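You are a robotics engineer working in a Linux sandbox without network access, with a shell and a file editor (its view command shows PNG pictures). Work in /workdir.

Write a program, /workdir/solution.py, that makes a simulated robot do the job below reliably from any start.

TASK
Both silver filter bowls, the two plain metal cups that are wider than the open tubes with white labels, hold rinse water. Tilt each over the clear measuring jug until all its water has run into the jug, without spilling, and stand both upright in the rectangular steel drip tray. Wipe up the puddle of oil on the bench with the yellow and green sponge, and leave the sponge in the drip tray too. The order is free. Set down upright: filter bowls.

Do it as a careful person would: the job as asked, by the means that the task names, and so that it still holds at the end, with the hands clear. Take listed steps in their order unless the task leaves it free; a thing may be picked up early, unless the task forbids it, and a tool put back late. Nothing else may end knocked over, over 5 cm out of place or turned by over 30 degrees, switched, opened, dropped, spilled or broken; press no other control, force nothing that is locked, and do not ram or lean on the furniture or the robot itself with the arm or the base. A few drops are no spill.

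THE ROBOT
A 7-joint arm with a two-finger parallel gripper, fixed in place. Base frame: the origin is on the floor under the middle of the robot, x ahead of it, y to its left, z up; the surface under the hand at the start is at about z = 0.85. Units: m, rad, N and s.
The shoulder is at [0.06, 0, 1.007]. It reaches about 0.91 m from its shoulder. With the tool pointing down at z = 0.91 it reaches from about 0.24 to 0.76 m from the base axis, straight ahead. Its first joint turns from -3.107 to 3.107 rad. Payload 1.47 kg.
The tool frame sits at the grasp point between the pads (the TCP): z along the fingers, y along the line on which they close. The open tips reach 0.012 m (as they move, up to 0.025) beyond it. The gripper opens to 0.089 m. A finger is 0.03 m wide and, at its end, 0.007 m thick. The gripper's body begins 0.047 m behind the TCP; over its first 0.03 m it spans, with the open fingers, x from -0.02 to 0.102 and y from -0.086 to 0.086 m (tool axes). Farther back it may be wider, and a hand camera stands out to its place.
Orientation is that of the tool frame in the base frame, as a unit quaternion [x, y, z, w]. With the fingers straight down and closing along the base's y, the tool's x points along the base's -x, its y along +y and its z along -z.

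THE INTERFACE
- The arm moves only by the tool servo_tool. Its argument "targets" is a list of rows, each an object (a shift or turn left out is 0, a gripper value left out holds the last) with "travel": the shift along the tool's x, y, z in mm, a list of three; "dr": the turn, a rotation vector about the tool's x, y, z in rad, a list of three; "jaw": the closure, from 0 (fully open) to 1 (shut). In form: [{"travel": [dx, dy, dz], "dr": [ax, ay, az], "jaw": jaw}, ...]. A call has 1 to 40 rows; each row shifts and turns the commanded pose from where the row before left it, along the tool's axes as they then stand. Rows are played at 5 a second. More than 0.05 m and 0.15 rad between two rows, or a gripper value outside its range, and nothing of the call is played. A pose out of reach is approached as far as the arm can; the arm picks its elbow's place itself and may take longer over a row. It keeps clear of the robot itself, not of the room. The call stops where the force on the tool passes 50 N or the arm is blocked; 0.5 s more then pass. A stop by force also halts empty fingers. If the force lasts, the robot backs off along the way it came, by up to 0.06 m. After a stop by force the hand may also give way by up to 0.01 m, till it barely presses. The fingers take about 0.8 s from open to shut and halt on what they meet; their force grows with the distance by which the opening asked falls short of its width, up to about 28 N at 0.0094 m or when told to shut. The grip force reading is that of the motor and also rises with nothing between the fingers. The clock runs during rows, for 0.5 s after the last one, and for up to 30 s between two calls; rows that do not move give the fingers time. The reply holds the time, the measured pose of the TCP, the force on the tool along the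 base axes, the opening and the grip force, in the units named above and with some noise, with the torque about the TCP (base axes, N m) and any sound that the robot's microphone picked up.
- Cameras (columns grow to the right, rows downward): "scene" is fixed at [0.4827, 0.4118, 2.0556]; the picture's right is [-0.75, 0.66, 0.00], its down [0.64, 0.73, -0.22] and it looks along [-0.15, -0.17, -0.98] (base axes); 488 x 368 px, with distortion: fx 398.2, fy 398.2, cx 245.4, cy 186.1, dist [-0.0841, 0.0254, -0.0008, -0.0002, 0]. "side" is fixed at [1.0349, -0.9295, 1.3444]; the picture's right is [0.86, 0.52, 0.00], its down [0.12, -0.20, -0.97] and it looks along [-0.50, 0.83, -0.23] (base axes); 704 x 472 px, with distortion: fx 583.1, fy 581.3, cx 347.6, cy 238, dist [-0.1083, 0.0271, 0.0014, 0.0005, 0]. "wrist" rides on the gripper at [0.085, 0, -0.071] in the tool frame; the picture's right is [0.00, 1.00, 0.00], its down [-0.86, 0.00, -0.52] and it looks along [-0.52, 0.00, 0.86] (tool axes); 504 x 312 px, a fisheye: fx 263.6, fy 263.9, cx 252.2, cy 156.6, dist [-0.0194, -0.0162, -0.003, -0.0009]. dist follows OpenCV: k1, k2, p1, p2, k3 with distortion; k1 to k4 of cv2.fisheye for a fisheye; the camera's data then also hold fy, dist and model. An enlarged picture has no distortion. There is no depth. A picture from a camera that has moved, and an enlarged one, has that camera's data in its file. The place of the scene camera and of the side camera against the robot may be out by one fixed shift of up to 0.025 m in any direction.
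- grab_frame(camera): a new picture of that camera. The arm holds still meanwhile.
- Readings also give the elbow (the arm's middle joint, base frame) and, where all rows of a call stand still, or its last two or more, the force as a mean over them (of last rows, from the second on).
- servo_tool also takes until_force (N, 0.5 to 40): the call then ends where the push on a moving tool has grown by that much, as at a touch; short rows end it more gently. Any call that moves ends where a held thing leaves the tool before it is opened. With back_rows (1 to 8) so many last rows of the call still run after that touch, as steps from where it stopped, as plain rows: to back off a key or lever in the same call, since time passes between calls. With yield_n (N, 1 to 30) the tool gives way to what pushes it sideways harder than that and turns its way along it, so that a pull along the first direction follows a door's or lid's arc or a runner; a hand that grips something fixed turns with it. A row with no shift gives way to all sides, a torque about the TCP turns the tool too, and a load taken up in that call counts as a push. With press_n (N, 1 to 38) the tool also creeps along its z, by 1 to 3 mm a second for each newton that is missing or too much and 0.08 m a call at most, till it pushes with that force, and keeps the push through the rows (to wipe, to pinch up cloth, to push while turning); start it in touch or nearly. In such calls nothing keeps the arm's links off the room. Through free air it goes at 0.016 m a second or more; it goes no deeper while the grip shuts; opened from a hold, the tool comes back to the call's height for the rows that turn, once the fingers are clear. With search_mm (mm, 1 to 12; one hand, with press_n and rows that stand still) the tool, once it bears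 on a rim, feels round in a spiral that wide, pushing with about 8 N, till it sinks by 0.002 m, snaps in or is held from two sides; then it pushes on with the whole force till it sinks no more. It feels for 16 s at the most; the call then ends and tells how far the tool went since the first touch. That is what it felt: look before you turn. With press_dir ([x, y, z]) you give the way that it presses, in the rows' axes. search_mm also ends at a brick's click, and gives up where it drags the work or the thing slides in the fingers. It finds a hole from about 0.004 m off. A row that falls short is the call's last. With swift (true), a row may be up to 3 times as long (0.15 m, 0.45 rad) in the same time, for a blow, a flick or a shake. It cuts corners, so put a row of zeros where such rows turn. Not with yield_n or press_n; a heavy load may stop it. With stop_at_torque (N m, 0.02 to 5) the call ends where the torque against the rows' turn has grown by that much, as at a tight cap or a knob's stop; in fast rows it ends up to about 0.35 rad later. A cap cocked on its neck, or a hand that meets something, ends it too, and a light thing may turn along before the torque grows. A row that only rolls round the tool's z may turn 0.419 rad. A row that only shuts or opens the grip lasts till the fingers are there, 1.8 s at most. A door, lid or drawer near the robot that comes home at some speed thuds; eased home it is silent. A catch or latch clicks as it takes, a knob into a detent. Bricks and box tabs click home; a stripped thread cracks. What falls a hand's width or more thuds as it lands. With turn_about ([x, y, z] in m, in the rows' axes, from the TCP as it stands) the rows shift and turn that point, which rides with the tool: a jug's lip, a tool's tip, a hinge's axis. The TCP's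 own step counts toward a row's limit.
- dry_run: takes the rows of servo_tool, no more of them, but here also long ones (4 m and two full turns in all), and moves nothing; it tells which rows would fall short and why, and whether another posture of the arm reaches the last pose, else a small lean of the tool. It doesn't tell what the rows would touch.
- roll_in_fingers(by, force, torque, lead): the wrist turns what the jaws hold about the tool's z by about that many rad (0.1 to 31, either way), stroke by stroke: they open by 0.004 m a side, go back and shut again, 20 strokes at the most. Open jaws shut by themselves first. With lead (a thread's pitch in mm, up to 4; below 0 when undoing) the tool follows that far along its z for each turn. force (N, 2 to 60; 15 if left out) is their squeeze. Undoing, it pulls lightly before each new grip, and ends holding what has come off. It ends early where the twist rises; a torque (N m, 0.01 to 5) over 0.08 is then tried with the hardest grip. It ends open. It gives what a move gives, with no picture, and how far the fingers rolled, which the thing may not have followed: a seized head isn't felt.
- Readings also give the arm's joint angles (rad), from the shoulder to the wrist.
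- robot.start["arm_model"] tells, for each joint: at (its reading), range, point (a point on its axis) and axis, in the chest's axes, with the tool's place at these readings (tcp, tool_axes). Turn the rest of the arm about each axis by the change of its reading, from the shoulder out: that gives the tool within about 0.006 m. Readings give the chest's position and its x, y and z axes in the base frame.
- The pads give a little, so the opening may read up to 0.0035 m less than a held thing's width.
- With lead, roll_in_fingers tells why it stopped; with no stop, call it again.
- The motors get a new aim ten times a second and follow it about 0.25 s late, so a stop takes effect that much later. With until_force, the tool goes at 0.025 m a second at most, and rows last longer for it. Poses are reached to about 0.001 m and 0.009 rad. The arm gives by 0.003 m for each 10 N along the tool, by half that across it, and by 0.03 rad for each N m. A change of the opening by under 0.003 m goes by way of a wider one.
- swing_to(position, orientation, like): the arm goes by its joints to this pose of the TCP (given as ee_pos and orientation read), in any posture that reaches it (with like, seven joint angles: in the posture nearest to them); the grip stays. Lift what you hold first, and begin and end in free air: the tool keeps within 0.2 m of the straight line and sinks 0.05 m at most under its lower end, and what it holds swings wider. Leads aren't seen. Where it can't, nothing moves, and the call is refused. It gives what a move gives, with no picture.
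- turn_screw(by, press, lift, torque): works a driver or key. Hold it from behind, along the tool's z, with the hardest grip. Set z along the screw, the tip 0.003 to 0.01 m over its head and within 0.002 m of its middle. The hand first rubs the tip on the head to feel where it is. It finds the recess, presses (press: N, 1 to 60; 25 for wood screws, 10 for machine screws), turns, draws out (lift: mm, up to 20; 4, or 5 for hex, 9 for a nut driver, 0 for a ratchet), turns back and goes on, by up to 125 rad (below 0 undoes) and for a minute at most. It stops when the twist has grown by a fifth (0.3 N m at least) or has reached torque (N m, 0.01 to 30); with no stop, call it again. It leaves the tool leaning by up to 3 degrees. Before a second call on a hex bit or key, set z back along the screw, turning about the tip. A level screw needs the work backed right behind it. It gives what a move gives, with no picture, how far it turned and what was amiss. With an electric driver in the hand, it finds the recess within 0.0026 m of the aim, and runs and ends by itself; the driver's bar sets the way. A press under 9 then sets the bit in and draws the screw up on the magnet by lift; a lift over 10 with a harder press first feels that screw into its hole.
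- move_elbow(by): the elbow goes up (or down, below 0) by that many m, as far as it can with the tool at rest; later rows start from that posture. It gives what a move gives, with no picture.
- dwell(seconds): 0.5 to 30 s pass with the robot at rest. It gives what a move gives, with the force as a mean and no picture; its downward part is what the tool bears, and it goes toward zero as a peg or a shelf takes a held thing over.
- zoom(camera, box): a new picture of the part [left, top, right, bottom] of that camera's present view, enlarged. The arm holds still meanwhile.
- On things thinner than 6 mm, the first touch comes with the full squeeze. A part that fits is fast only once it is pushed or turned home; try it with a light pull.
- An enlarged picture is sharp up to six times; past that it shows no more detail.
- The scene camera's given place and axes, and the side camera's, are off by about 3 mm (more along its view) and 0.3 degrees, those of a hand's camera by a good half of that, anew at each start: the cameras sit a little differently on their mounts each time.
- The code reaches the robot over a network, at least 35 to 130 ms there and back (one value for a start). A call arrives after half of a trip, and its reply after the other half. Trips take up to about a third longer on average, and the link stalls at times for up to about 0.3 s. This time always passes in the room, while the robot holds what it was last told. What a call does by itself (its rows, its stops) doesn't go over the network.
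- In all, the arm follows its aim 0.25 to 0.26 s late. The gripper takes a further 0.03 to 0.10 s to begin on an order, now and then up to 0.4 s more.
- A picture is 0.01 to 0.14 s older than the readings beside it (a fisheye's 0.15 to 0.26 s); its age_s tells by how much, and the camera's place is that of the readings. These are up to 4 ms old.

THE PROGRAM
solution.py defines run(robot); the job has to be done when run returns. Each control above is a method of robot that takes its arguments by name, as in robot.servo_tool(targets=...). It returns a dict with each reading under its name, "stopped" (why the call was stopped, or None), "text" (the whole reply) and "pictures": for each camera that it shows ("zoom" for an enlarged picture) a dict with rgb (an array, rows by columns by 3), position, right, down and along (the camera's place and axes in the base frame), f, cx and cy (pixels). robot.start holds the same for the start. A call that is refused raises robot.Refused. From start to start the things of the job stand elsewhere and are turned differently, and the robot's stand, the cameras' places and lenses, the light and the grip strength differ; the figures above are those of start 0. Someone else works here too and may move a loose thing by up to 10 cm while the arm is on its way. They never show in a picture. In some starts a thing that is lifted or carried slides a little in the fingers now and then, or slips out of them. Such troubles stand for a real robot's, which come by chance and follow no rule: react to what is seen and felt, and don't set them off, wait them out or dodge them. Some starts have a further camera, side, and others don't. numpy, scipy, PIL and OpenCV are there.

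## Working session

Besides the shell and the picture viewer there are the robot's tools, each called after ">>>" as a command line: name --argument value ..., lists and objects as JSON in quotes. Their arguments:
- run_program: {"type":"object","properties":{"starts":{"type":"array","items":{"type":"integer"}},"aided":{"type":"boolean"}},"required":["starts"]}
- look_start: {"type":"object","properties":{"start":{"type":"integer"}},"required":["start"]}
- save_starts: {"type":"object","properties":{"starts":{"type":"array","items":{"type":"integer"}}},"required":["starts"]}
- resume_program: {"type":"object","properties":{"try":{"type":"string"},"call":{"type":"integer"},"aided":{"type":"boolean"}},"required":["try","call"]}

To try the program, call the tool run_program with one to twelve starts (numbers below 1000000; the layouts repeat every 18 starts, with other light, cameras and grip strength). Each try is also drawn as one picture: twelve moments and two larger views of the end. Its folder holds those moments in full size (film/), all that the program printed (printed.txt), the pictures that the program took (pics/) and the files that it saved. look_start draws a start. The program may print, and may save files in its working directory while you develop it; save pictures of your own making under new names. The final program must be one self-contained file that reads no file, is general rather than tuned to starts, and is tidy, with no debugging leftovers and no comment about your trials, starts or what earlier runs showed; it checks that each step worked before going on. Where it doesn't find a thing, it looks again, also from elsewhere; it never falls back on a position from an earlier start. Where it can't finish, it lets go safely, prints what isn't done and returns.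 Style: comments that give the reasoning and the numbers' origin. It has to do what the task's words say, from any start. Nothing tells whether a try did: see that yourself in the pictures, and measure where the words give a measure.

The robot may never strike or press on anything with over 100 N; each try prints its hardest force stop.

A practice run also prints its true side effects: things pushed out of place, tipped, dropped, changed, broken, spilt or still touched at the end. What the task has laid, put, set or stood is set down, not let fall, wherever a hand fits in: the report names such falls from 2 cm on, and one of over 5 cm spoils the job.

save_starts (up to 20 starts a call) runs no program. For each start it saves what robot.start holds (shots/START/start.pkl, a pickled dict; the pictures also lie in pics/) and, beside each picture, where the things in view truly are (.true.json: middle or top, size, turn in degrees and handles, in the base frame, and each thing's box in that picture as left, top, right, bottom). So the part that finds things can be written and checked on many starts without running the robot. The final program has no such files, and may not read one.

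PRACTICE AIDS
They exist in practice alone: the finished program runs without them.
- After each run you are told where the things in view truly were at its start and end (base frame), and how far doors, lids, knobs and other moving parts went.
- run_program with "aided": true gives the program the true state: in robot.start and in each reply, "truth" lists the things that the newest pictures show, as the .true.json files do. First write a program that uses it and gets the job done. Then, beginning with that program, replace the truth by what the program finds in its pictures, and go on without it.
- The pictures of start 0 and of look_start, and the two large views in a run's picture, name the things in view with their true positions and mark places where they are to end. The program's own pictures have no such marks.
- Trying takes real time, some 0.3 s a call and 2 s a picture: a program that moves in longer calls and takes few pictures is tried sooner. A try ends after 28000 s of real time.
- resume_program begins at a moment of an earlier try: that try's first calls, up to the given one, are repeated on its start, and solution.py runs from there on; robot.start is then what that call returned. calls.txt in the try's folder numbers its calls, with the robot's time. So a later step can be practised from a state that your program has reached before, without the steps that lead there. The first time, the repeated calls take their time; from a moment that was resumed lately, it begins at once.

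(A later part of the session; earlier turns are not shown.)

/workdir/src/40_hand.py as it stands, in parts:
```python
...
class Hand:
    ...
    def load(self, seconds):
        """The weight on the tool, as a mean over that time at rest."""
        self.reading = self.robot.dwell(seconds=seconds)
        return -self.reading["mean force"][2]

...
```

```bash
cd /workdir; cat src/30_eyes.py src/35_colour.py src/40_hand.py
```

```text
# ---------------------------------------------------------------- pictures

class View:
    """A picture with its camera, and a mask of the pixels that show the room."""

    def __init__(self, picture):
        self.picture, self.place = picture, np.array(picture["position"])
        self.axes = np.array([picture[k] for k in ("right", "down", "along")])
        self.rgb = picture["rgb"].astype(np.float32)
        self.free = np.zeros(self.rgb.shape[:2], np.uint8)
        self.free[2:-2, 2:-2] = 1
        if picture.get("model") == "fisheye":       # its corners are black
            rows, columns = np.indices(self.free.shape)
            self.free[np.hypot(columns - picture["cx"], rows - picture["cy"]) > picture["f"]] = 0

    def pixels(self, points):
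        """Where points (base frame) show in the picture; far outside it if they don't."""
        p = self.picture
        x, y, z = np.moveaxis((points - self.place) @ self.axes.T, -1, 0)
        k = p.get("dist")
        if p.get("model") == "fisheye":
            radius = np.hypot(x, y) + 1e-9
            angle = np.arctan2(radius, z)
            scale = angle * np.polyval([*k[::-1], 1], angle ** 2) / radius
            u, v, ahead = x * scale, y * scale, angle < 1.3
        else:
            u, v = x / np.maximum(z, 1e-3), y / np.maximum(z, 1e-3)
            r2 = u * u + v * v
            ahead = (z > 1e-3) & (r2 < 3)
            if k is not None:
                scale = np.polyval([k[4], k[1], k[0], 1], r2)
                u, v = (u * scale + 2 * k[2] * u * v + k[3] * (r2 + 2 * u * u),
                        v * scale + 2 * k[3] * u * v + k[2] * (r2 + 2 * v * v))
        uv = np.stack([p["f"] * u + p["cx"], p.get("fy", p["f"]) * v + p["cy"]], -1)
        return np.where(ahead[..., None], uv, -1e4).astype(np.float32)

    def hide(self, centres, radii):
        """Masks what these spheres cover."""
        rim = np.stack([np.cos(np.arange(12) * np.pi / 6), np.sin(np.arange(12) * np.pi / 6)], 1)
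        for centre, radius in zip(centres, radii):
            across = np.linalg.svd((centre - self.place)[None])[2][1:]
            uv = self.pixels(centre + radius * rim @ across)
            uv = uv[uv[:, 0] > -1e3]
            if len(uv) > 2:
                cv2.fillConvexPoly(self.free, cv2.convexHull(uv.round().astype(np.int32)), 0)

    def bench_colour(self):
        """The logarithm of the bench's colour in this picture: that of its light grey parts."""
        colours = np.log(self.rgb[::3, ::3][self.free[::3, ::3] > 0] + 4)
        grey = colours[(np.ptp(colours, axis=1) < 0.25) & (colours.max(1) < np.log(245))]
        grey = grey if len(grey) > 100 else colours
        return np.median(grey[grey.mean(1) >= np.percentile(grey.mean(1), 60)], axis=0)

    def plane(self, grid, z):
        """The picture as it falls on the level plane z, and where that is seen."""
        uv = self.pixels(np.dstack([grid.xy, np.full(grid.xy.shape[:2], z)]))
        # Smoothed first where a cell spans several pixels, lest fine lines break up.
        span = grid.cell * self.picture["f"] / max(self.place[2] - z, 0.05)
        rgb = cv2.GaussianBlur(self.rgb, (0, 0), 0.4 * span) if span > 1.5 else self.rgb
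        image = cv2.remap(rgb, uv, None, cv2.INTER_LINEAR, borderMode=cv2.BORDER_REPLICATE)
        seen = cv2.remap(self.free, uv, None, cv2.INTER_NEAREST) > 0
        # Slanting rays smear a plane's picture too much: none under 30 degrees is used.
        steep = np.linalg.norm(grid.xy - self.place[:2], axis=-1) < 1.73 * (self.place[2] - z)
        return image, seen & steep


class Grid:
    """Square cells over a part of the bench; rows run along y and columns along x."""

    def __init__(self, centre, half, cell):
        steps = np.arange(-round(half / cell), round(half / cell) + 1) * cell
        self.cell = cell
        self.xy = np.dstack(np.meshgrid(centre[0] + steps, centre[1] + steps))


# ---------------------------------------------------------------- finding things by outline

def circle(radius, height):
    """An outline: its height, its points, and the angles of their normals."""
    angles = np.linspace(0, 2 * np.pi, 48, endpoint=False)
    return height, radius * heading(angles), angles


def rectangle(half, height):
    """The straight parts of a rectangle with rounded corners."""
    points, normals = [], []
    for k in range(4):
        out, along = (half if k % 2 == 0 else half[::-1])
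        for s in np.arange(0.006, along - 0.02, 0.012):
            points += [from_local([out, side * s], 0, k * np.pi / 2) for side in (-1, 1)]
            normals += [k * np.pi / 2] * 2
    return height, np.array(points), np.array(normals)


def edge_field(views, grid, z):
    """The views' edges on the plane z, summed as unit vectors of twice their angle, and the
    number of views that see each cell. Faint edges count nearly as much as strong ones, which
    the clear jug needs; grain points every way and cancels."""
    field = np.zeros(grid.xy.shape[:2], np.complex64)
    count = np.zeros(field.shape, np.float32)
    for view in views:
        image, seen = view.plane(grid, z)
        if seen.sum() < 100:
            continue
        grey = cv2.GaussianBlur(np.log(image.mean(-1) + 10), (0, 0), 0.7)
        slope = cv2.Sobel(grey, cv2.CV_32F, 1, 0) + 1j * cv2.Sobel(grey, cv2.CV_32F, 0, 1)
        faint = max(2 * np.percentile(np.abs(slope[seen]), 30), 0.02)
        field += seen * slope ** 2 / (np.abs(slope) ** 2 + faint ** 2)
        count += seen
    return field, count


# ---------------------------------------------------------------- finding things by colour

def tints(views, grid, z):
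    """How much yellower, redder and lighter than the bench each cell of the plane z is, as
    logarithms of ratios. The median over the views drops glints and things in the way."""
    layers = []
    for view in views:
        image, seen = view.plane(grid, z)
        layers.append(np.where(seen[..., None], np.log(image + 4) - view.bench_colour(), np.inf))
    layers = np.sort(layers, axis=0)
    count = np.isfinite(layers[..., 0]).sum(0)
    middle = np.take_along_axis(layers, (np.maximum(count - 1, 0) // 2)[None, ..., None], 0)[0]
    red, green, blue = np.moveaxis(np.where(count[..., None] > 0, middle, 0), -1, 0)
    return (red + green) / 2 - blue, red - green, (red + green) / 2, count > 0


def blobs(mask):
    labels, count = ndimage.label(mask)
    return [labels == k for k in range(1, count + 1)]


def find_sponge(views, grid):
    """The sponge by its green top, which has about 1.7 times as much green as red."""
    yellower, redder, _, _ = tints(views, grid, BENCH + SPONGE_H - 0.002)
    green = ndimage.binary_opening((redder < -0.22) & (yellower > -0.1), iterations=2)
    best = None
    for blob in blobs(green):
        centre, sides, angle = cv2.minAreaRect(grid.xy[blob].astype(np.float32))
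        yaw = rad(angle) + (np.pi / 2 if sides[1] > sides[0] else 0)
        score = 1 - np.abs(np.sort(sides)[::-1] / (2 * SPONGE_HALF) - 1).max()
        if score > 0.6 and (best is None or score > best.score):
            best = Thing("sponge", np.array(centre), wrap(yaw, np.pi), score)
    return best


def find_oil(views, grid):
    """Places with oil. It is about 0.35 yellower than the bench and no redder; the floor and
    the sponge's side are redder, and neither lies amid bare bench."""
    yellower, redder, lighter, seen = tints(views, grid, BENCH)
    yellower, redder = (cv2.blur(t.astype(np.float32), (3, 3)) for t in (yellower, redder))
    oily = (yellower > 0.1) & (yellower < 0.7) & (np.abs(redder) < 0.06) & (lighter > -0.45)
    bare = (np.abs(yellower) < 0.1) & (np.abs(redder) < 0.05) & (lighter > -0.45)
    oil = np.zeros_like(oily)
    for blob in blobs(ndimage.binary_opening(oily)):
        around = ndimage.binary_dilation(blob, iterations=round(0.012 / grid.cell))
        around &= ~ndimage.binary_dilation(blob, iterations=round(0.004 / grid.cell)) & seen
        if blob.sum() * grid.cell ** 2 > 3e-5 and around.any() and bare[around].mean() > 0.7:
            oil |= blob
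    return grid.xy[oil]


# ---------------------------------------------------------------- the real hand

class Hand:
    """Turns poses into rows for servo_tool, and keeps the latest readings."""

    def __init__(self, robot):
        self.robot, self.arm = robot, Arm(robot.start)
        self.reading = robot.start
        self.pose = np.r_[0, 0, 0, polar(self.reading["ee_pos"])[1], 0]
        self.adopt_measured()

    @property
    def opening(self):
        return self.reading["opening"]

    @property
    def joints(self):
        return np.array(self.reading["joint angles"])

    def measured(self):
        return (np.array(self.reading["ee_pos"]),
                Rotation.from_quat(self.reading["orientation"]).as_matrix())

    def adopt_measured(self):
        """Takes the measured pose for the commanded one, as after a stop."""
        place, self.axes = self.measured()
        x, y, z = self.axes.T
        yaw = np.arctan2(y[0], -y[1])
        # Counted from the bearing, the yaw stays within half a turn, as the last joint does.
        yaw = self.pose[3] + wrap(yaw - self.pose[3])
        self.pose = np.r_[place, yaw, np.arctan2(-z[2], x[2])]

    def move(self, poses, step=0.03, turn=0.13, jaw=None, **options):
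        """Goes through the poses with at most step (m) and turn (rad) a row. Returns why it
        stopped early, or None."""
        rows = []
        for goal in poses:
            change = goal - self.pose
            count = max(np.linalg.norm(change[:3]) / step, np.linalg.norm(change[3:]) / turn, 1)
            for pose in np.linspace(self.pose, goal, int(np.ceil(count - 1e-6)) + 1)[1:]:
                axes = tool_axes(pose)
                rows.append({"travel": (1000 * self.axes.T @ (pose - self.pose)[:3]).tolist(),
                             "dr": Rotation.from_matrix(self.axes.T @ axes).as_rotvec().tolist()})
                self.pose, self.axes = pose, axes
        if jaw is not None:
            rows[0]["jaw"] = jaw
        stopped = None
        while rows and not stopped:
            self.reading = self.robot.servo_tool(targets=rows[:40], **options)
            stopped, rows = self.reading["stopped"], rows[40:]
        # Rows build on the commanded pose, which the arm reaches to about a millimetre.
        place, axes = self.measured()
        miss = np.linalg.norm(place - self.pose[:3])
        twist = Rotation.from_matrix(axes.T @ self.axes).magnitude()
        if stopped or "press_n" in options or miss > 0.003 or twist > 0.02:
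            self.adopt_measured()
        if not stopped and "press_n" not in options and (miss > 0.015 or twist > 0.1):
            stopped = f"the arm fell short by {miss:.3f} m and {twist:.2f} rad"
        return stopped

    def go(self, poses, **options):
        """A move that is expected to run to its end."""
        stopped = self.move(poses, **options)
        if stopped:
            raise Trouble(f"a move was stopped: {stopped}")

    def set_opening(self, width):
        self.reading = self.robot.servo_tool(targets=[{"jaw": 1 - width / FULL_OPENING}])
        return self.opening

    def load(self, seconds):
        """The weight on the tool, as a mean over that time at rest."""
        self.reading = self.robot.dwell(seconds=seconds)
        return -self.reading["mean force"][2]

    def swing(self, pose, like):
        """Goes to the pose by the joints, in that posture; stays if that is refused."""
        quaternion = Rotation.from_matrix(tool_axes(pose)).as_quat()
        try:
            self.reading = self.robot.swing_to(position=pose[:3].tolist(), like=like.tolist(),
                                               orientation=quaternion.tolist())
        except self.robot.Refused:
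            return
        self.pose = pose
        self.adopt_measured()

    def swing_square(self, pose):
        """Swings to a pose in free air, into a square posture whatever the present one is."""
        _, bearing = polar(pose)
        seed = np.array([[bearing, -0.3, 0, 1.7, 0, 1.3, bearing - pose[3]]])
        self.swing(pose, self.arm.step(seed, pose[None], 20, square=True)[0])

    def square_up(self):
        """Least-norm moves let the elbow drift aside, which uses up the joints' range. This
        brings it back, the tool staying in place: in swings of 0.3 rad it strays by a degree."""
        if abs(self.joints[2]) < 0.3:
            return
        pose, square = self.pose, self.arm.squared(self.joints, self.pose)
        count = int(np.ceil(np.abs(square - self.joints).max() / 0.3))
        between = np.linspace(self.joints, square, count + 1)[1:]
        for like in self.arm.step(between, np.tile(pose, (count, 1)), 8):
            self.swing(pose, like)

    def travel(self, pose, **speed):
        """Goes round the base to this pose, and keeps the posture square."""
        poses = arc(self.pose, pose)
        while poses:
            self.square_up()
            # As far in one call as the elbow will stay near its place.
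            q, count = self.joints[None], 0
            while count < len(poses) and (not count or abs(q[0, 2]) < 0.3):
                q, count = self.arm.step(q, poses[count][None], 6), count + 1
            self.go(poses[:count], **speed)
            poses = poses[count:]
        self.square_up()
```

```bash
cd /workdir; cat src/50_job.py
```

```text
# ---------------------------------------------------------------- how things are held

CRUISE = 1.125      # TCP height at which a held bowl's foot passes 4 cm over the jug
WRIST = 0.247       # how far the wrist's axes lie behind the TCP, from arm_model

# The pour, forward over the far lip. For each tilt (degrees): how far the lip is ahead of the
# jug's axis and how high over its rim. The bowl's wall and the camera stay 15 mm off the rim.
POUR = np.array([[30, -0.08, 0.128], [44, 0.0, 0.078], [60, 0.0, 0.051], [75, -0.008, 0.032],
                 [90, -0.015, 0.022], [110, -0.015, 0.028]])
BOWL_WEIGHT = 2.35      # of an empty one, as the force sensor gives it

SPONGE_GRIP = 0.046     # squeezed to this from 0.06, the foam is held with about 7 N
SPONGE_FREE = 0.074     # the opening that leaves it 7 mm on each side
SPONGE_TIP = 0.0235     # how far the tips reach beyond the TCP while they hold it


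@dataclass
class BowlHold:
    """How a bowl sits in the hand: its rim's middle in the tool frame, and the tool's dip at
    which it is upright."""
    rim: np.ndarray
    dip: float
    empty: bool = False

    @classmethod
    def planned(cls, dip):
        """From the side, the bowl's axis 10 mm ahead of the TCP and its rim 36 mm higher. So
        the pads lie below the collar, the rim stays 6 mm off the palm, the hand passes over
        the tray's wall, and the camera looks into the bowl."""
        return cls(0.036 * np.array([np.cos(dip), 0, -np.sin(dip)]) + [0, 0, 0.01], dip)

    @property
    def up(self):
        return np.array([np.cos(self.dip), 0, -np.sin(self.dip)])

    @property
    def lip(self):
        return self.rim + BOWL_R * np.array([np.sin(self.dip), 0, np.cos(self.dip)])

    def spheres(self):
        depths = np.array([[0.025], [0.06], [0.09]])
        return np.c_[self.rim - depths * self.up, [BOWL_R] * 3]

    def standing(self, xy, floor, yaw):
        """The pose in which the bowl stands upright there."""
        return pose_with(self.rim, np.r_[xy, floor + BOWL_H], yaw, self.dip)

    def pouring(self, jug, yaw, degrees):
        ahead, above = (np.interp(degrees, POUR[:, 0], POUR[:, k]) for k in (1, 2))
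        place = np.r_[jug.xy + ahead * heading(yaw), BENCH + JUG_H + above]
        return pose_with(self.lip, place, yaw, self.dip + rad(degrees))


@dataclass
class SpongeHold:
    """The sponge held across its width, green side up; dip is the tool's when it lies flat."""
    dip: float

    def lying(self, xy, floor, yaw):
        """The pose in which it lies there, the pads' lowest corner 10 mm over the floor."""
        lean = abs(np.cos(self.dip))
        place = np.r_[xy, floor + 0.01 + 0.015 * lean]
        return pose_with([0, 0, SPONGE_TIP - 0.004 * lean], place, yaw, self.dip)

    def spheres(self):
        pose = self.lying([0, 0], 0, 0)
        centres = np.array([(x, y, 0.016) for x in (-0.032, 0, 0.032) for y in (-0.016, 0.016)])
        return np.c_[(centres - pose[:3]) @ tool_axes(pose), [0.017] * 6]


def gate(pose):
    """The pose at cruising height from which this one is approached. With any dip, the arm
    reaches that height where the wrist is within 0.5 m of the first axis."""
    radius, bearing = polar(pose)
    wrist_radius, _ = polar(pose[:3] - WRIST * tool_axes(pose)[:, 2])
    radius -= max(radius - 0.56, wrist_radius - 0.5, 0)
    return np.r_[SHOULDER[:2] + radius * heading(bearing), CRUISE, pose[3:]]


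def headings_at(xy, most=165):
    """Yaws to either side of the place's bearing, from which the last joint's range counts."""
    return polar(xy)[1] + rad(np.arange(-most, most + 1, 15))


def in_tray(thing, tray):
    return box_gap(thing.xy, tray.xy, tray.yaw, TRAY_HALF) < -0.015


def tray_spots(tray, margin):
    """Places in the tray that are at least margin from its outside."""
    local = [(u, v) for u in np.linspace(-1, 1, 7) for v in np.linspace(-1, 1, 4)]
    return from_local((TRAY_HALF - margin) * local, tray.xy, tray.yaw)


def strokes(oil, yaw, sideways, overrun):
    """Where the sponge's middle goes to cover the oil, back and forth in lanes."""
    way = yaw + sideways * np.pi / 2
    local = to_local(oil, 0, way)
    low, high = local.min(0), local.max(0)
    middle, half = (low + high) / 2, (high - low) / 2
    length = max(half[0] + overrun, 0.03)
    # Counting on the sponge's sole but for 15 mm at either edge.
    spread = max(half[1] - (SPONGE_HALF[0 if sideways else 1] - 0.015), 0.004)
    lanes = spread * np.array([0, -1, 1, 0])
    corners = [(length * end * (-1) ** k, lane) for k, lane in enumerate(lanes) for end in (-1, 1)]
    return from_local(middle + corners, 0, way)


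# ---------------------------------------------------------------- the job

class NoWay(Trouble):
    """None of the motions that were tried on the model is clear."""


class Job:
    def __init__(self, robot):
        self.robot, self.hand = robot, Hand(robot)
        self.things, self.oil = [], np.zeros((0, 2))
        self.hold = None
        self.wipes = 0

    def all(self, kind):
        return [t for t in self.things if t.kind == kind]

    def one(self, kind):
        if not self.all(kind):
            raise Trouble(f"the {kind} isn't found")
        return self.all(kind)[0]

    def without(self, thing):
        return [t for t in self.things if t is not thing]

    # ------------------------------------------------------------ choosing and making moves

    def spheres(self, opening):
        held = self.hold.spheres() if self.hold else np.zeros((0, 4))
        return np.r_[hand_spheres(opening), held]

    def rate(self, options, things=None, opening=None, travel=True):
        """The cost of each option: a list of poses, the first reached round the base."""
        here = self.hand.pose
        paths = [[here] + (arc(here, poses[0]) + poses[1:] if travel else poses)
                 for poses in options]
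        return self.hand.arm.rate(self.hand.joints, paths, ARC_LEGS if travel else 0,
                                  self.spheres(opening or self.hand.opening),
                                  solids(self.things if things is None else things))

    def choose(self, costs, purpose):
        if not np.isfinite(np.min(costs)):
            raise NoWay(f"there is no clear way to {purpose}")
        return int(np.argmin(costs))

    def travel(self, pose):
        # 0.1 m/s with a load: a sudden stop then raises a bowl's water by some 6 mm only.
        speed = dict(step=0.02, turn=0.1) if self.hold else dict(step=0.04, turn=0.14)
        self.hand.travel(pose, **speed)

    def withdraw(self):
        """Up to cruising height by the clearest way; failing one, straight up."""
        here = self.hand.pose
        if here[2] > CRUISE - 0.005:
            return
        options = []
        for back in (0, 0.02, 0.05):
            for up in (0.16, 0.1, 0.05):
                high = shifted(here, up=min(up, CRUISE - here[2]), back=back)
                options.append([shifted(here, up=0.4 * back, back=back), high, gate(high)])
        self.hand.go(options[self.rate(options, travel=False).argmin()], step=0.02)

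    def touch_down(self, lowest, force):
        """Lowers what is held till it is felt to bear."""
        stopped = self.hand.move([lowest], step=0.003, until_force=force)
        if not stopped or "as much as was asked" not in stopped:
            raise Trouble(f"no touch was felt on the way down: {stopped}")

    # ------------------------------------------------------------ the bowls

    def take_bowl(self, bowl):
        self.look_at(bowl)

        def way(hold, yaw):
            # The fingers come down 2 cm short of the grasp, where the bowl is narrower.
            grasp = hold.standing(bowl.xy, BENCH, yaw)
            near = shifted(grasp, back=0.02)
            return [gate(near), shifted(near, up=0.1), near, grasp, shifted(grasp, up=0.16),
                    gate(grasp)]

        # The flatter grip later reaches farther; the steeper one passes over the neighbours.
        choices = [(BowlHold.planned(rad(dip)), yaw) for dip in (30, 45)
                   for yaw in headings_at(bowl.xy)]
        costs = self.rate([way(*c) for c in choices], self.without(bowl), FULL_OPENING)
        costs += [4 * hold.dip for hold, _ in choices]
        hold, yaw = choices[self.choose(costs, "take a bowl")]
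        self.hand.set_opening(FULL_OPENING)
        self.travel(way(hold, yaw)[0])
        for stage in (1, 2, 3):
            self.recheck(bowl)
            self.hand.go([way(hold, yaw)[stage]], step=0.015)
        self.recheck(bowl, within=0.006)
        if not 0.064 < self.hand.set_opening(0) < 0.078:
            raise Trouble(f"the fingers closed to {self.hand.opening} m, not on a bowl")
        self.hold, self.things = hold, self.without(bowl)
        self.hand.go(way(hold, yaw)[4:], step=0.015)
        self.check_bowl()

    def pour(self):
        jug, tilts = self.one("jug"), POUR[:, 0]
        self.look_at(jug)
        yaws = headings_at(jug.xy)
        options = []
        for yaw in yaws:
            poses = [self.hold.pouring(jug, yaw, tilt) for tilt in tilts]
            options.append([np.r_[poses[0][:2], CRUISE, yaw, self.hold.dip]] + poses)
        best = self.choose(self.rate(options), "pour")
        self.travel(options[best][0])
        self.hand.go([options[best][1]], step=0.015, turn=0.07)
        self.recheck(jug)
        self.check_bowl()
        before = self.hand.load(3)

        def tilt(*degrees, **speed):
            self.hand.go([self.hold.pouring(jug, yaws[best], d) for d in degrees], **speed)

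        # One sweep of 25 degrees a second: a slow trickle clings to the bowl's wall and drips
        # off its foot, outside the jug.
        tilt(37, 44, step=0.015)
        tilt(*np.linspace(49, tilts[-1], 13), step=0.045)
        self.hand.load(3)
        after = self.hand.load(3)
        print(f"poured about {100 * (before - after):.0f} ml; the bowl weighs {after:.2f} N")
        self.check_bowl()
        self.hold.empty = True
        tilt(*np.linspace(tilts[-1], tilts[0], 13)[1:], step=0.045)
        self.hand.go([options[best][0]])

    def room_left(self, spots, tray):
        """For each spot of the held bowl, the least spacing in the tray once all is in it.
        What comes later gets the spots nearer to the robot, so as not to be reached over."""
        radius = polar(spots)[0]
        apart = np.linalg.norm(spots[:, None] - spots, axis=-1)
        room = np.full(len(spots), 0.16)
        for t in self.all("bowl") + self.all("sponge"):
            if t.kind == "bowl" and in_tray(t, tray):
                room = np.minimum(room, np.linalg.norm(spots - t.xy, axis=1))
            elif in_tray(t, tray):
                room *= box_gap(spots, t.xy, t.yaw, SPONGE_HALF) > BOWL_R + 0.008
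            elif t.kind == "sponge":
                room = np.minimum(room, apart[radius.argmin()] - 0.02)
        if any(not in_tray(t, tray) for t in self.all("bowl")):
            nearer = radius[None] < radius[:, None] + 0.02
            room = np.minimum(room, (np.minimum(apart, room) * nearer).max(1))
        return room

    def stand_bowl(self):
        tray = self.one("tray")
        self.look_at(tray)
        self.check_bowl()
        spots = tray_spots(tray, BOWL_R + 0.017)
        options, ends, extra = [], [], []
        for xy, room in zip(spots, self.room_left(spots, tray)):
            for yaw in headings_at(xy, 90):
                down = self.hold.standing(xy, TRAY_FLOOR, yaw)
                for lift in (0.15, 0.065):
                    options.append([gate(down), shifted(down, up=lift), down])
                    ends.append(xy)
                    extra.append(-100 * room - 3 * lift)
        best = self.choose(self.rate(options, opening=FULL_OPENING) + extra, "stand the bowl")
        entry, high, down = options[best]
        self.travel(entry)
        self.hand.go([high], step=0.02)
        self.check_bowl()
        self.hand.go([shifted(down, up=0.012)], step=0.015)
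        self.touch_down(shifted(down, up=-0.008), 3)
        self.hand.set_opening(FULL_OPENING)
        self.hold, bowl = None, Thing("bowl", ends[best])
        self.things.append(bowl)
        self.recheck(bowl)

    # ------------------------------------------------------------ the sponge

    def take_sponge(self):
        sponge = self.one("sponge")
        self.look_at(sponge)
        _, bearing = polar(sponge.xy)

        def way(hold, turn, aside, lift):
            yaw = bearing + wrap(sponge.yaw + turn - bearing)
            grasp = hold.lying(from_local([0, aside], sponge.xy, yaw), BENCH, yaw)
            high = shifted(grasp, up=0.16)
            high[:2] += (0.16 - lift) * (gate(grasp)[:2] - grasp[:2]) / 0.25
            return [gate(grasp), high, shifted(grasp, up=min(lift, 0.06)), grasp]

        # Leaning by 20 degrees, the hand later reaches some 8 cm farther into the tray. Set
        # aside, one finger keeps close to the sponge, where a neighbour leaves little room.
        choices = list(product([SpongeHold(rad(dip)) for dip in (70, 55, 85)],
                               rad([0, -12, 12, 180, 168, 192]), (0, -0.006, 0.006),
                               (0.16, 0.1, 0.04)))
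        costs = self.rate([way(*c) for c in choices], self.without(sponge), SPONGE_FREE)
        costs += [6 * abs(hold.dip - rad(68)) + 6 * abs(wrap(turn, np.pi)) + 200 * abs(aside)
                  - 2 * lift for hold, turn, aside, lift in choices]
        choice = choices[self.choose(costs, "take the sponge")]
        self.hand.set_opening(SPONGE_FREE)
        self.travel(way(*choice)[0])
        self.hand.go([way(*choice)[1]])
        for stage in (2, 3):
            self.recheck(sponge)
            self.hand.go([way(*choice)[stage]], step=0.012)
        self.hand.set_opening(SPONGE_GRIP)
        self.hold, self.things = choice[0], self.without(sponge)
        self.hand.go(way(*choice)[2::-1], step=0.02)
        self.check_sponge()

    def wipe(self):
        options, extra = [], []
        for yaw in headings_at(self.oil.mean(0)):
            for sideways in (1, 0):
                for overrun in (0.025, 0.005, -0.012):
                    poses = [self.hold.lying(xy, BENCH, yaw)
                             for xy in strokes(self.oil, yaw, sideways, overrun)]
                    options.append([gate(poses[0]), shifted(poses[0], up=0.15)] + poses
                                   + [shifted(poses[-1], up=0.15), gate(poses[-1])])
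                    extra.append(-25 * overrun - 0.5 * sideways)
        poses = options[self.choose(self.rate(options) + extra, "wipe")]
        self.travel(poses[0])
        self.hand.go([poses[1], shifted(poses[2], up=0.015)], step=0.02)
        self.check_sponge()
        self.touch_down(shifted(poses[2], up=-0.007), 3)
        down = (self.hand.axes.T @ -UP).tolist()
        for pose in poses[3:-2]:
            self.hand.go([np.r_[pose[:2], self.hand.pose[2], pose[3:]]], step=0.008, press_n=4,
                         press_dir=down)
        self.hand.go(poses[-2:], step=0.02)
        self.wipes += 1
        self.check_sponge()
        self.look_for_oil()

    def lay_sponge(self):
        tray = self.one("tray")
        self.look_at(tray)
        bowl_spots = tray_spots(tray, BOWL_R + 0.017)
        apart = np.linalg.norm(bowl_spots[:, None] - bowl_spots, axis=-1)
        waiting = sum(not in_tray(t, tray) for t in self.all("bowl"))
        options, ends, extra = [], [], []
        for xy in tray_spots(tray, 0.062):
            _, bearing = polar(xy)
            for turn in rad(np.arange(0, 360, 30)):
                yaw = bearing + wrap(tray.yaw + turn - bearing)
                down = self.hold.lying(xy, TRAY_FLOOR, yaw)
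                # The bowls that are still to come need room beside it, well apart.
                free = box_gap(bowl_spots, xy, yaw, SPONGE_HALF) > BOWL_R + 0.012
                room = min((apart * free * free[:, None]).max(), 0.15) if waiting else 0
                for lift in (0.16, 0.06):
                    options.append([gate(down), shifted(down, up=lift), down])
                    ends.append(Thing("sponge", xy, yaw))
                    extra.append(-100 * room - 3 * lift)
        best = self.choose(self.rate(options, opening=SPONGE_FREE) + extra, "lay the sponge down")
        entry, high, down = options[best]
        self.travel(entry)
        self.hand.go([high, shifted(down, up=0.015)], step=0.02)
        self.touch_down(shifted(down, up=-0.007), 2)
        self.hand.set_opening(SPONGE_FREE)
        self.hold = None
        self.hand.go([shifted(down, up=0.05), high, entry], step=0.02)
        self.things.append(ends[best])

    # ------------------------------------------------------------ looking

    def view(self):
        """A picture from the hand's camera, the fingers and what they hold masked."""
        self.hand.load(0.5)     # the picture is 0.25 s old, so the arm must have come to rest
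        view = View(self.robot.grab_frame(camera="wrist")["pictures"]["wrist"])
        spheres = np.delete(self.spheres(self.hand.opening), np.s_[18:31], 0)
        place, axes = self.hand.measured()
        view.hide(place + spheres[:, :3] @ axes.T, 1.4 * spheres[:, 3])
        return view

    def looking_dip(self, dip):
        """The nearest dip at which a held bowl leans by 25 degrees at most, half of what its
        water allows."""
        if isinstance(self.hold, BowlHold):
            return np.clip(dip, self.hold.dip, self.hold.dip + rad(25))
        return dip

    def sweep(self):
        """Views of all that the arm can reach, each place from several sides. They are taken
        at the height at which the hand starts, 0.1 m over the tallest thing."""
        # Radius, bearing and dip; farther out on the right, lest the elbow meet the mast.
        stations = [(0.4, 80, 64), (0.4, 55, 64), (0.42, 30, 64), (0.47, 5, 64), (0.52, -20, 64),
                    (0.58, -20, 42), (0.54, 5, 40), (0.52, 30, 40), (0.5, 55, 40), (0.5, 80, 40)]
        if polar(self.hand.pose)[1] < rad(30):
            stations = stations[4::-1] + stations[:4:-1]
        views = []
        self.hand.move([shifted(self.hand.pose, up=max(1.22 - self.hand.pose[2], 0))], step=0.02)
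        for radius, bearing, dip in stations:
            place = SHOULDER[:2] + radius * heading(rad(bearing))
            pose = np.r_[place, 1.24, rad(bearing), self.looking_dip(rad(dip))]
            if not views and not self.hold:
                self.hand.swing_square(pose)
            self.travel(pose)
            views.append(self.view())
        return views

    def look_from_above(self, xy):
        """A view with this place in the upper part of the picture, clear of what is held."""
        radius, bearing = polar(xy)
        options, extra = [], []
        for turn, back, height in product(rad([0, -30, 30, -60, 60]), (0.17, 0.1, 0.03, -0.04),
                                          (1.16, 1.24)):
            place = xy - back * heading(bearing + turn)
            dip = np.arctan2(height - BENCH, back + 0.05) + rad(5)
            options.append([np.r_[place, height, bearing + turn, self.looking_dip(dip)]])
            extra.append(abs(turn) + 5 * abs(back - 0.15) + 5 * height
                         + 20 * max(0.42 - polar(place)[0], 0))
        self.travel(options[self.choose(self.rate(options) + extra, "look")][0])
        return self.view()

    def look_at(self, thing):
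        self.look_from_above(thing.xy)
        self.recheck(thing)

    # ------------------------------------------------------------ the order of the steps

    def next_steps(self):
        """What could be done now, the best first."""
        if isinstance(self.hold, BowlHold):
            return [self.stand_bowl if self.hold.empty else self.pour]
        oil_left = len(self.oil) and self.wipes < 4
        if self.hold:
            return [self.wipe if oil_left else self.lay_sponge]
        tray, sponge = self.one("tray"), self.one("sponge")
        bowls = [t for t in self.all("bowl") if not in_tray(t, tray)]
        # The sponge is laid down most easily in the empty tray, so it goes first but for a bowl
        # that stands within a hand's breadth of it or of the oil.
        work = np.r_[self.oil, [sponge.xy]]
        steps = [(np.linalg.norm(work - t.xy, axis=1).min(), partial(self.take_bowl, t))
                 for t in bowls]
        if oil_left or not in_tray(sponge, tray):
            steps.append((0.13, self.take_sponge))
        return [step for _, step in sorted(steps, key=lambda pair: pair[0])]

    def do_next(self):
        """Does the first step that has a clear way; returns False if nothing is left to do."""
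        steps = self.next_steps()
        for step in steps:
            try:
                step()
            except NoWay:
                if step is steps[-1]:
                    raise
            else:
                self.withdraw()
                return True
        return False
```

```bash
cd /workdir; cat dev/aided.py dev/lib.py dev/common.py dev/offline.py dev/offrun.sh dev/mont.py
```

```text
import pickle
NAMES={'filter bowl':'bowl','measuring jug':'jug','drip tray':'tray','sponge':'sponge','filter housing':'housing','metal sleeve':'tube','steel parts dish':'dish'}
def from_truth(t):
    k=NAMES.get(t['name'])
    if not k: return None
    xy=np.array(t.get('centre',t.get('top'))[:2]);yaw=None
    if k in('jug','tray'): yaw=rad(t['yaw'])
    if k=='sponge':
        if 'corners' not in t: return None
        c=np.array(t['corners'])[:,:2];e=max([c[1]-c[0],c[2]-c[1]],key=np.linalg.norm);yaw=np.arctan2(e[1],e[0])
    return Thing(k,xy,yaw)
class Spy:
    def __init__(s,robot): s.robot=robot;s.start=robot.start;s.Refused=robot.Refused;s.truth=[];s.n=0;s.log=[]
    def __getattr__(s,name):
        def call(**k):
            r=getattr(s.robot,name)(**k);s.n+=1
            if 'truth' in r: s.truth=r['truth']
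            s.log.append((s.n,name,{a:b for a,b in k.items() if a!='targets'},{a:b for a,b in r.items() if a!='pictures'}))
            if 'ee_pos' in r:
                ex=[l for l in r['text'].split('\n') if l and not l.startswith(('clock','ee_pos','orient','force','mean force','wrist_t','opening','grip_f','joint','elbow','chest','stopped in row'))]
                if (ex and name!='grab_frame') or (r['stopped'] and 'as much' not in r['stopped']): print('#',s.n,name,r['clock'],r['ee_pos'],r['opening'],r['stopped'],str(ex)[:200])
            return r
        return call
class Aided(Job):
    def __init__(s,robot):
        super().__init__(Spy(robot));s.rec=[];s.tag='';s.lasthold=None
    def view(s):
        v=super().view();import sys
        tag='/'.join(sys._getframe(k).f_code.co_name for k in (3,2,1))
        s.rec.append(dict(tag=tag,pic=v.picture,free=v.free,truth=s.robot.truth,reading={k:x for k,x in s.hand.reading.items() if k not in('pictures','truth')},n=s.robot.n,hold=s.hold and dict(vars(s.hold)),pose=s.hand.pose.copy(),things=[(t.kind,t.xy,t.yaw) for t in s.things]));return v
    def survey(s):
        k=len(s.rec);views=s.sweep();s.things=[];P=s.hand.pose[:3]
        for r in s.rec[k:][::-1]:
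            for tt in r['truth']:
                t=from_truth(tt)
                if t and tt.get('centre',[0,0,0])[2]<1.05 and not any(o.kind==t.kind and np.linalg.norm(o.xy-t.xy)<0.02 for o in s.things): s.things.append(t)
        s.oil=find_oil(views,Grid((0.45,0.15),0.55,0.003));print('oil',len(s.oil),s.oil.mean(0).round(3) if len(s.oil) else '')
    def recheck(s,thing,within=0.02):
        s.view()
        c=[t for t in map(from_truth,s.robot.truth) if t and t.kind==thing.kind]
        t=min(c,key=lambda t:np.linalg.norm(t.xy-thing.xy),default=None)
        if t is None: print('no truth for',thing.kind);return
        d=np.linalg.norm(t.xy-thing.xy)
        if d>0.004: print('MOVED',thing.kind,thing.xy.round(3),t.xy,s.robot.n,s.hand.pose.round(2),s.rec[-1]['tag'])
        if d>within: raise Trouble('moved')
        thing.xy=t.xy
    def note(s,what,off,*more):
        if s.lasthold is None or s.lasthold[0] is not s.hold or np.abs(off-s.lasthold[1]).max()>1.6: print(what,s.robot.n,s.rec[-1]['tag'].split('/')[1],off.round(0),*more);s.lasthold=(s.hold,off)
    def check_bowl(s):
        s.view();p,R=s.hand.measured()
        c=[t for t in s.robot.truth if t['name']=='filter bowl']
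        t=min(c,key=lambda t:np.linalg.norm(np.array(t['centre'])-p),default=None)
        if t: s.note('hold',np.r_[(R.T@(t['centre']-p)-(s.hold.rim-0.06*s.hold.up))*1000,t['tilt']-abs(np.degrees(s.hand.pose[4]-s.hold.dip))],round(np.degrees(s.hold.dip)),s.hand.opening)
        if s.hand.opening<0.06: s.hold=None;raise Trouble('bowl lost')
    def check_sponge(s):
        s.view();p,R=s.hand.measured()
        for t in s.robot.truth:
            if t['name']=='sponge':
                s.note('sponge',(R.T@(t['centre']-p))*1000,s.hand.opening,s.hand.reading['grip_force'])
                if np.linalg.norm(t['centre']-p)>0.06: s.hold=None;raise Trouble('sponge lost')
    def look_for_oil(s):
        c=s.oil.mean(0);v=s.look_from_above(c);s.oil=find_oil([v],Grid(c,0.12,0.002));print('oil left',len(s.oil))
    def run(s):
        for k in range(5):
            try:
                s.withdraw();s.survey()
                if not s.do_next(): print('DONE');return
                while s.do_next(): pass
            except Trouble as e:
                print('TROUBLE',s.robot.n,e);s.view()
                for t in s.robot.truth:
                    if t['name'] in('filter bowl','sponge'): print('  ',t['name'],t['centre'],t.get('tilt'))
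                if not s.hold: s.hand.set_opening(FULL_OPENING)
def run(robot):
    j=Aided(robot)
    try: j.run()
    finally: pickle.dump(j.rec,open('rec.pkl','wb'));pickle.dump(j.robot.log,open('log.pkl','wb'))
import glob,sys,pickle,time,json
exec(''.join(open(f).read() for f in sorted(glob.glob('/workdir/src/*.py')))+open('/workdir/dev/aided.py').read())
import pickle, numpy as np, cv2, json, sys, os
def load(s): return pickle.load(open(f'/workdir/shots/{s}/start.pkl','rb'))
def truth(s):
    out=[];seen=set()
    for c in ['scene','wrist','side']:
        f=f'/workdir/shots/{s}/pics/000_{c}.true.json'
        if not os.path.exists(f): continue
        for t in json.load(open(f))['things']:
            k=(t['name'],tuple(t.get('centre',t.get('top'))))
            if k in seen: continue
            seen.add(k); out.append(t)
    return out
def project(p,P):
    P=np.asarray(P,float)-np.asarray(p['position'])
    x=P@np.asarray(p['right']);y=P@np.asarray(p['down']);z=P@np.asarray(p['along'])
    m=p.get('model');d=p.get('dist')
    if m=='fisheye':
        r=np.hypot(x,y)+1e-12;th=np.arctan2(r,z);t2=th*th
        td=th*(1+t2*(d[0]+t2*(d[1]+t2*(d[2]+t2*d[3]))))
        a=x/r*td;b=y/r*td
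    else:
        a=x/z;b=y/z
        if d is not None and m=='radial':
            r2=a*a+b*b;k=1+r2*(d[0]+r2*(d[1]+r2*d[4]))
            a,b=a*k+2*d[2]*a*b+d[3]*(r2+2*a*a),b*k+d[2]*(r2+2*b*b)+2*d[3]*a*b
    return np.stack([p['f']*a+p['cx'],p.get('fy',p['f'])*b+p['cy']],-1)
def loadpic(path):
    p=json.load(open(path.replace('.png','.json')));p['rgb']=cv2.imread(path)[:,:,::-1].copy()
    for k in('position','right','down','along'):p[k]=np.array(p[k])
    return p
import sys,time,common,glob,builtins
exec(''.join(open(f).read() for f in sorted(glob.glob('/workdir/src/*.py')))+open('/workdir/dev/aided.py').read())
class Fake:
    class Refused(Exception): pass
    def __init__(s,start):
        s.start=start;s.arm=Arm(start);s.q=np.array([start['joint angles']]);s.p=np.array(start['ee_pos']);s.R=Rotation.from_quat(start['orientation']).as_matrix();s.o=0.089;s.worst=1;s.job=None
    def read(s,stopped=None):
        p,R,_,_=s.arm.forward(s.q)
        return {'ee_pos':p[0].tolist(),'orientation':Rotation.from_matrix(R[0]).as_quat().tolist(),'joint angles':s.q[0].tolist(),'opening':s.o,'stopped':stopped,'mean force':[0,0,-2.35]}
    def servo_tool(s,targets,until_force=None,**k):
        if until_force: targets=targets[:-3]
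        for t in targets:
            if 'jaw' in t: s.o=max(0.089*(1-t['jaw']),0.0715 if t['jaw']==1 else 0)
            s.p=s.p+s.R@np.array(t.get('travel',[0,0,0]))/1000;s.R=s.R@Rotation.from_rotvec(t.get('dr',[0,0,0])).as_matrix()
            x,y,z=s.R.T;s.q=s.arm.step(s.q,np.r_[s.p,np.arctan2(y[0],-y[1]),np.arctan2(-z[2],x[2])][None],4)
            s.q=np.clip(s.q,*np.array(s.start['arm_model']['range']).T)
            g=s.arm.gaps(s.arm.forward(s.q),hand_spheres(s.o),solids([t for t in s.job.things if t.kind in('jug','housing','dish','tube','tray')]))[0];
            if g.min()<s.worst: s.worst=g.min();s.which=(int(g.argmin())-len(g),s.job.log[-1] if s.job.log else '')
        return s.read('as much as was asked' if until_force else None)
    def dwell(s,seconds): return s.read()
    def swing_to(s,position,like,orientation):
        s.swings+=1;s.big=max(s.big,np.abs(s.q-like).max());s.q=np.array([like]);s.p=np.array(position);s.R=Rotation.from_quat(orientation).as_matrix();return s.read()
    swings=0;big=0
def why(arm,q_now,path,spheres,obstacles,names):
    q=arm.squared(q_now,path[0])[None];first=arm.gaps(arm.forward(q),spheres,obstacles)[0];least=np.minimum(0.003,first-0.002)
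    path=np.array(path)
    for leg in range(len(path)-1):
        count=max(1,int(np.ceil((np.abs(path[leg+1]-path[leg])/[0.03,0.03,0.03,0.15,0.15]).max())))
        for share in np.linspace(0,1,count+1)[1:]:
            p=(1-share)*path[leg]+share*path[leg+1]
            m=arm.step(q,p[None],3,leg<6);l=arm.forward(m);jump=np.abs(m-q).max();q=m
            g=arm.gaps(l,spheres,obstacles)[0]
            sp=np.minimum(m-arm.limits[:,0],arm.limits[:,1]-m)[0]
            if np.linalg.norm(l[0][0]-p[:3])>0.002: return f'{leg}:reach'
            if (g<=least).any(): i=(g-least).argmin();return f'{leg}:{names[i]}'
            if jump>0.6: return f'{leg}:jump'
            if sp.min()<0.08: return f'{leg}:j{sp.argmin()+1}'
            if arm.stretch-np.linalg.norm(l[2][0,4]-SHOULDER)<0.003: return f'{leg}:reach'
    return 'ok'
class Off(Job):
    def view(s): return None
    def recheck(s,*a,**k): pass
    def check_bowl(s): pass
    def check_sponge(s): pass
    def look_for_oil(s): s.look_from_above(s.oil.mean(0));s.oil=np.zeros((0,2))
    def rate(s,options,things=None,opening=None,travel=True):
        c=super().rate(options,things,opening,travel);s.c=c.copy();s.last=(options,s.things if things is None else things,opening);return c
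    def choose(s,costs,purpose):
        try:
            i=super().choose(costs,purpose)
            if VERB and np.isfinite(costs).sum()<4: raise NoWay('few')
        except NoWay as e:
            s.log.append('NO-'+purpose.replace(' ','_'))
            if VERB:
                o,T,op=s.last;names=[]
                for t in T: names+=[t.kind]+(['handle'] if t.kind=='jug' else ['plate'] if t.kind=='housing' else [])
                names+=['bench','mast','head','base','upper'];h=s.hand.pose
                builtins.print(purpose,[why(s.hand.arm,s.hand.joints,[h]+arc(h,p[0])+list(p[1:]),s.spheres(op or s.hand.opening),solids(T),names) for p in o[::1+len(o)//50]])
            if str(e)!='few': raise
        p=s.last[0][i][-1]
        if purpose!='look': s.log.append(f"{purpose.split()[0]}{purpose.split()[-1][0]}:{s.c[i]:.1f}/{np.isfinite(s.c).sum()}(a{np.degrees(p[3]-polar(p)[1]):.0f},d{np.degrees(p[4]):.0f})")
        return i
OFFS=[(0,0),(0,0),(1,-1),(1,-1),(0,0),(0,-2),(2,-2),(2,-2),(1,-1),(3,-1),(3,-1),(1,-1),(2,0),(2,-2),(2,0),(1,-1),(0,0),(0,0)]
OIL=[(.476,.335),(.476,.335),(.51,.3),(.51,.3),(.476,.335),(.501,.245),(.546,.26),(.546,.252),(.508,.301),(.582,.299),(.582,.303),(.52,.295),(.556,.333),(.544,.269),(.544,.337),(.531,.29),(.476,.336),(.476,.335)]
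def world(n):
    T=[t for t in map(from_truth,common.truth(n)) if t]
    o=np.array(OFFS[n])*0.0355
    T+=[Thing('housing',np.array([0.7,0.227])+o),Thing('dish',np.array([0.347,0.574])+o)]+[Thing('tube',np.array(p)+o) for p in([0.795,0.039],[0.901,0.018],[0.88,0.117])]
    g=Grid(np.array(OIL[n]),0.05,0.003).xy.reshape(-1,2);oil=g[np.linalg.norm(g-g.mean(0),axis=1)<0.042]
    return T,oil
def outline_pts(t):
    a=np.linspace(0,2*np.pi,40)
    if t.kind in('tray','sponge'):
        h=TRAY_HALF if t.kind=='tray' else SPONGE_HALF;d=heading(a);return from_local(d/np.abs(d).max(1,keepdims=True)*h,t.xy,t.yaw)
    p=t.xy+ROUND[t.kind][0]*heading(a)
    return np.r_[p,[t.xy+0.112*heading(t.yaw)]] if t.kind=='jug' else p
def perturb(T,oil,n,seed):
    rng=np.random.default_rng(seed);edge=0.43+0.0355*sum(OFFS[n])
    t=[t for t in T if t.kind in('bowl','jug','tray','sponge')][rng.integers(5)];xy=t.xy
    for _ in range(100):
        t.xy=xy+rng.uniform(0.04,0.1)*heading(rng.uniform(0,7));p=outline_pts(t)
        if min(f(p).min() for f,_ in solids([o for o in T if o is not t]))>0.02 and t.xy.sum()>min(xy.sum(),edge)-0.01 and np.linalg.norm(oil[:,None]-p,axis=-1).min()>0.01 and (t.kind=='tray' or not in_tray(t,[o for o in T if o.kind=='tray'][0])): break
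    else: t.xy=xy
    return f'{t.kind}->{t.xy.round(2)}'
def trial(n,T,oil,tag=''):
    f=Fake(common.load(n));j=Off(f);f.job=j;j.things=T;j.oil=oil;j.log=[];t0=time.time();tr=0
    j.sweep()
    while True:
        try:
            if not j.do_next(): j.sweep();res='ok';break
        except Trouble as e:
            tr+=1;j.log.append('TROUBLE' if isinstance(e,NoWay) else f'TROUBLE {e}')
            if tr>1: res='FAIL';break
            try: j.withdraw();j.sweep()
            except Trouble: res='FAIL';break
    builtins.print(n,tag,res,' '.join(j.log),f"gap{f.worst:+.3f} {f.which} sw{f.swings}/{f.big:.2f} {time.time()-t0:.0f}s",flush=True)
print=lambda *a,**k:None
VERB='-v' in sys.argv
if __name__=='__main__':
    for a in sys.argv[1:]:
        if a=='-v': continue
        n=int(a);T,oil=world(n%18);tag=f'#{n} '+perturb(T,oil,n%18,n) if n>=18 else ''
        trial(n%18,T,oil,tag)
#!/bin/bash
cd /workdir/dev; export OMP_NUM_THREADS=1
(python offline.py $(seq $1 2 $2) > o1.txt 2>&1 & python offline.py $(seq $(($1+1)) 2 $2) > o2.txt 2>&1; wait)
echo ok: $(cat o1.txt o2.txt | grep -c " ok ") of $(cat o1.txt o2.txt | wc -l)
cat o1.txt o2.txt | grep -E "FAIL|TROUB|Error|gap-0.0[2-9]|/[12]\(" | sed -E 's/\(a[-0-9]+,d[0-9]+\)//g' | cut -c1-230 | head -20
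import sys,cv2,numpy as np,os
# usage: mont.py out cols scale files...
out,cols,scale=sys.argv[1],int(sys.argv[2]),float(sys.argv[3])
ims=[]
for f in sys.argv[4:]:
    im=cv2.imread(f); im=cv2.resize(im,None,fx=scale,fy=scale,interpolation=cv2.INTER_AREA if scale<1 else cv2.INTER_CUBIC)
    cv2.putText(im,os.path.basename(f)[:-4],(3,12),0,0.4,(0,255,255),1); ims.append(im)
H=max(i.shape[0] for i in ims);W=max(i.shape[1] for i in ims)
rows=(len(ims)+cols-1)//cols
M=np.zeros((rows*H,cols*W,3),np.uint8)
for k,i in enumerate(ims): M[k//cols*H:k//cols*H+i.shape[0],k%cols*W:k%cols*W+i.shape[1]]=i
cv2.imwrite(out,M)
```

```bash
cd /workdir; cat runs/015_start52/printed.txt | cut -c1-220; echo ------; cat runs/015_start53/printed.txt | cut -c1-220; echo -----; cat runs/015_start46/printed.txt | cut -c1-220
```

```text
oil 513 [0.477 0.335]
hold 68 check_bowl [-1. -0. -0.  0.] 30 0.0732
poured about 131 ml; the bowl weighs 2.58 N
hold 98 check_bowl [ 10.  -0.  12. -22.] 30 0.0732
hold 124 check_bowl [ 9.  0. 13. 22.] 30 0.0732
MOVED bowl [ 0.679 -0.169] [ 0.705 -0.155] 129 [ 0.67 -0.17  0.95  0.52  0.52] stand_bowl/recheck/view
TROUBLE 129 moved
   filter bowl [0.705, -0.155, 0.914] 0
   filter bowl [0.167, 0.363, 0.91] 0
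   sponge [0.403, 0.431, 0.866] None
oil 492 [0.473 0.337]
sponge 197 check_sponge [ 1. -0. 26.] 0.0474 5.5
oil left 0
hold 260 check_bowl [0. 0. 1. 0.] 30 0.0723
hold 280 check_bowl [ 2.  0.  4. -4.] 30 0.0721
poured about 164 ml; the bowl weighs 2.29 N
hold 287 check_bowl [ 2.  0.  6. -4.] 30 0.0713
hold 310 check_bowl [2. 1. 5. 4.] 30 0.0713
MOVED bowl [0.619 0.017] [0.622 0.026] 315 [0.62 0.01 0.95 1.34 0.52] stand_bowl/recheck/view
oil 5 [0.828 0.12 ]
sponge 376 check_sponge [ 1. -1. 22.] 0.0476 5.5
TROUBLE 376 there is no clear way to wipe
   filter bowl [0.705, -0.155, 0.914] 0
   filter bowl [0.622, 0.026, 0.914] 0
   sponge [0.622, -0.067, 1.105] None
oil 0 
oil 8 [0.826 0.12 ]
sponge 490 check_sponge [ 2.  0. 22.] 0.0478 5.8
TROUBLE 490 there is no clear way to wipe
   filter bowl [0.705, -0.155, 0.914] 0
   filter bowl [0.622, 0.026, 0.914] 0
   sponge [0.622, -0.065, 1.105] None
------
oil 521 [0.475 0.334]
sponge 60 check_sponge [ 0.  0. 25.] 0.0478 5.2
oil left 0
hold 122 check_bowl [2. 0. 1. 0.] 30 0.0728
poured about 337 ml; the bowl weighs 0.66 N
hold 153 check_bowl [ 30.   0.  20. -52.] 30 0.0728
hold 166 check_bowl [ 15.  -1.  16. -20.] 30 0.0728
hold 177 check_bowl [15.  0. 15. 30.] 30 0.0728
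MOVED bowl [ 0.701 -0.197] [ 0.747 -0.174] 182 [ 0.69 -0.2   0.95  0.49  0.52] stand_bowl/recheck/view
TROUBLE 182 moved
   filter bowl [0.747, -0.174, 0.914] 0
   filter bowl [0.159, 0.424, 0.91] 0
   sponge [0.683, -0.094, 0.87] None
oil 0 
hold 256 check_bowl [-0. -1. -1.  0.] 30 0.0713
poured about 145 ml; the bowl weighs 2.30 N
oil 0 
DONE
-----
oil 503 [0.58 0.3 ]
hold 73 check_bowl [-33.  -0.  24.   1.] 30 0.0719
hold 96 check_bowl [-29.   1.  30.  -7.] 30 0.0719
# 99 servo_tool 120.0 [0.5518, 0.0985, 1.069] 0.0001 stopped in row 12: the held thing left the tool; the commanded pose is now the measured one ['heard: thud']
TROUBLE 99 a move was stopped: stopped in row 12: the held thing left the tool; the commanded pose is now the measured one
   filter bowl [0.434, 0.095, 0.91] 0
   filter bowl [0.596, 0.17, 0.886] 89
   sponge [0.566, 0.434, 0.866] None
oil 514 [0.58  0.299]
hold 156 check_bowl [  54. -168.  239.  -30.] 30 0.0001
TROUBLE 156 bowl lost
   filter bowl [0.434, 0.095, 0.91] 0
   filter bowl [0.596, 0.171, 0.886] 89
   sponge [0.566, 0.434, 0.866] None
oil 495 [0.58  0.299]
TROUBLE 230 the fingers closed to 0.0004 m, not on a bowl
   filter bowl [0.434, 0.095, 0.91] 0
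   filter bowl [0.594, 0.164, 0.886] 89
   sponge [0.566, 0.434, 0.866] None
oil 495 [0.58 0.3 ]
TROUBLE 297 the fingers closed to 0.0001 m, not on a bowl
   filter bowl [0.434, 0.095, 0.91] 0
   filter bowl [0.593, 0.158, 0.886] 89
   sponge [0.566, 0.434, 0.866] None
oil 493 [0.58 0.3 ]
TROUBLE 366 the fingers closed to 0.0001 m, not on a bowl
   filter bowl [0.434, 0.095, 0.91] 0
   filter bowl [0.588, 0.151, 0.886] 89
   sponge [0.566, 0.434, 0.866] None
```

```bash
cd /workdir; cat > dev/lg.py <<'E'
import sys,pickle,numpy as np
d,a,b=sys.argv[1],int(sys.argv[2]),int(sys.argv[3])
names=sys.argv[4].split(',') if len(sys.argv)>4 else ['jug']
L=pickle.load(open(f'/workdir/runs/{d}/log.pkl','rb'))
for n,name,k,r in L:
    if a<=n<=b:
        s=f"{n} {name[:5]} t={r.get('clock')} p={r.get('ee_pos')} F={r.get('mean force',r.get('force'))} o={r.get('opening')} {r.get('stopped') or ''}"
        if name=='grab_frame':
            s=f"{n} grab "+' | '.join(f"{t['name'][-4:]} {np.round(t.get('centre',t.get('top')),3).tolist()} y{t.get('yaw')} t{t.get('tilt')}" for t in r.get('truth',[]) if any(x in t['name'] for x in names))
        print(s[:230])
E
ls runs/015_start52; grep -n "" runs/015_start52/calls.txt | sed -n 1,5p
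```

```text
calls.txt
film
film.png
log.pkl
pics
printed.txt
rec.pkl
solution.py
1:1 0.8 s servo_tool
2:2 4.4 s swing_to
3:3 6.2 s servo_tool
4:4 7.3 s dwell
5:5 7.5 s grab_frame
```

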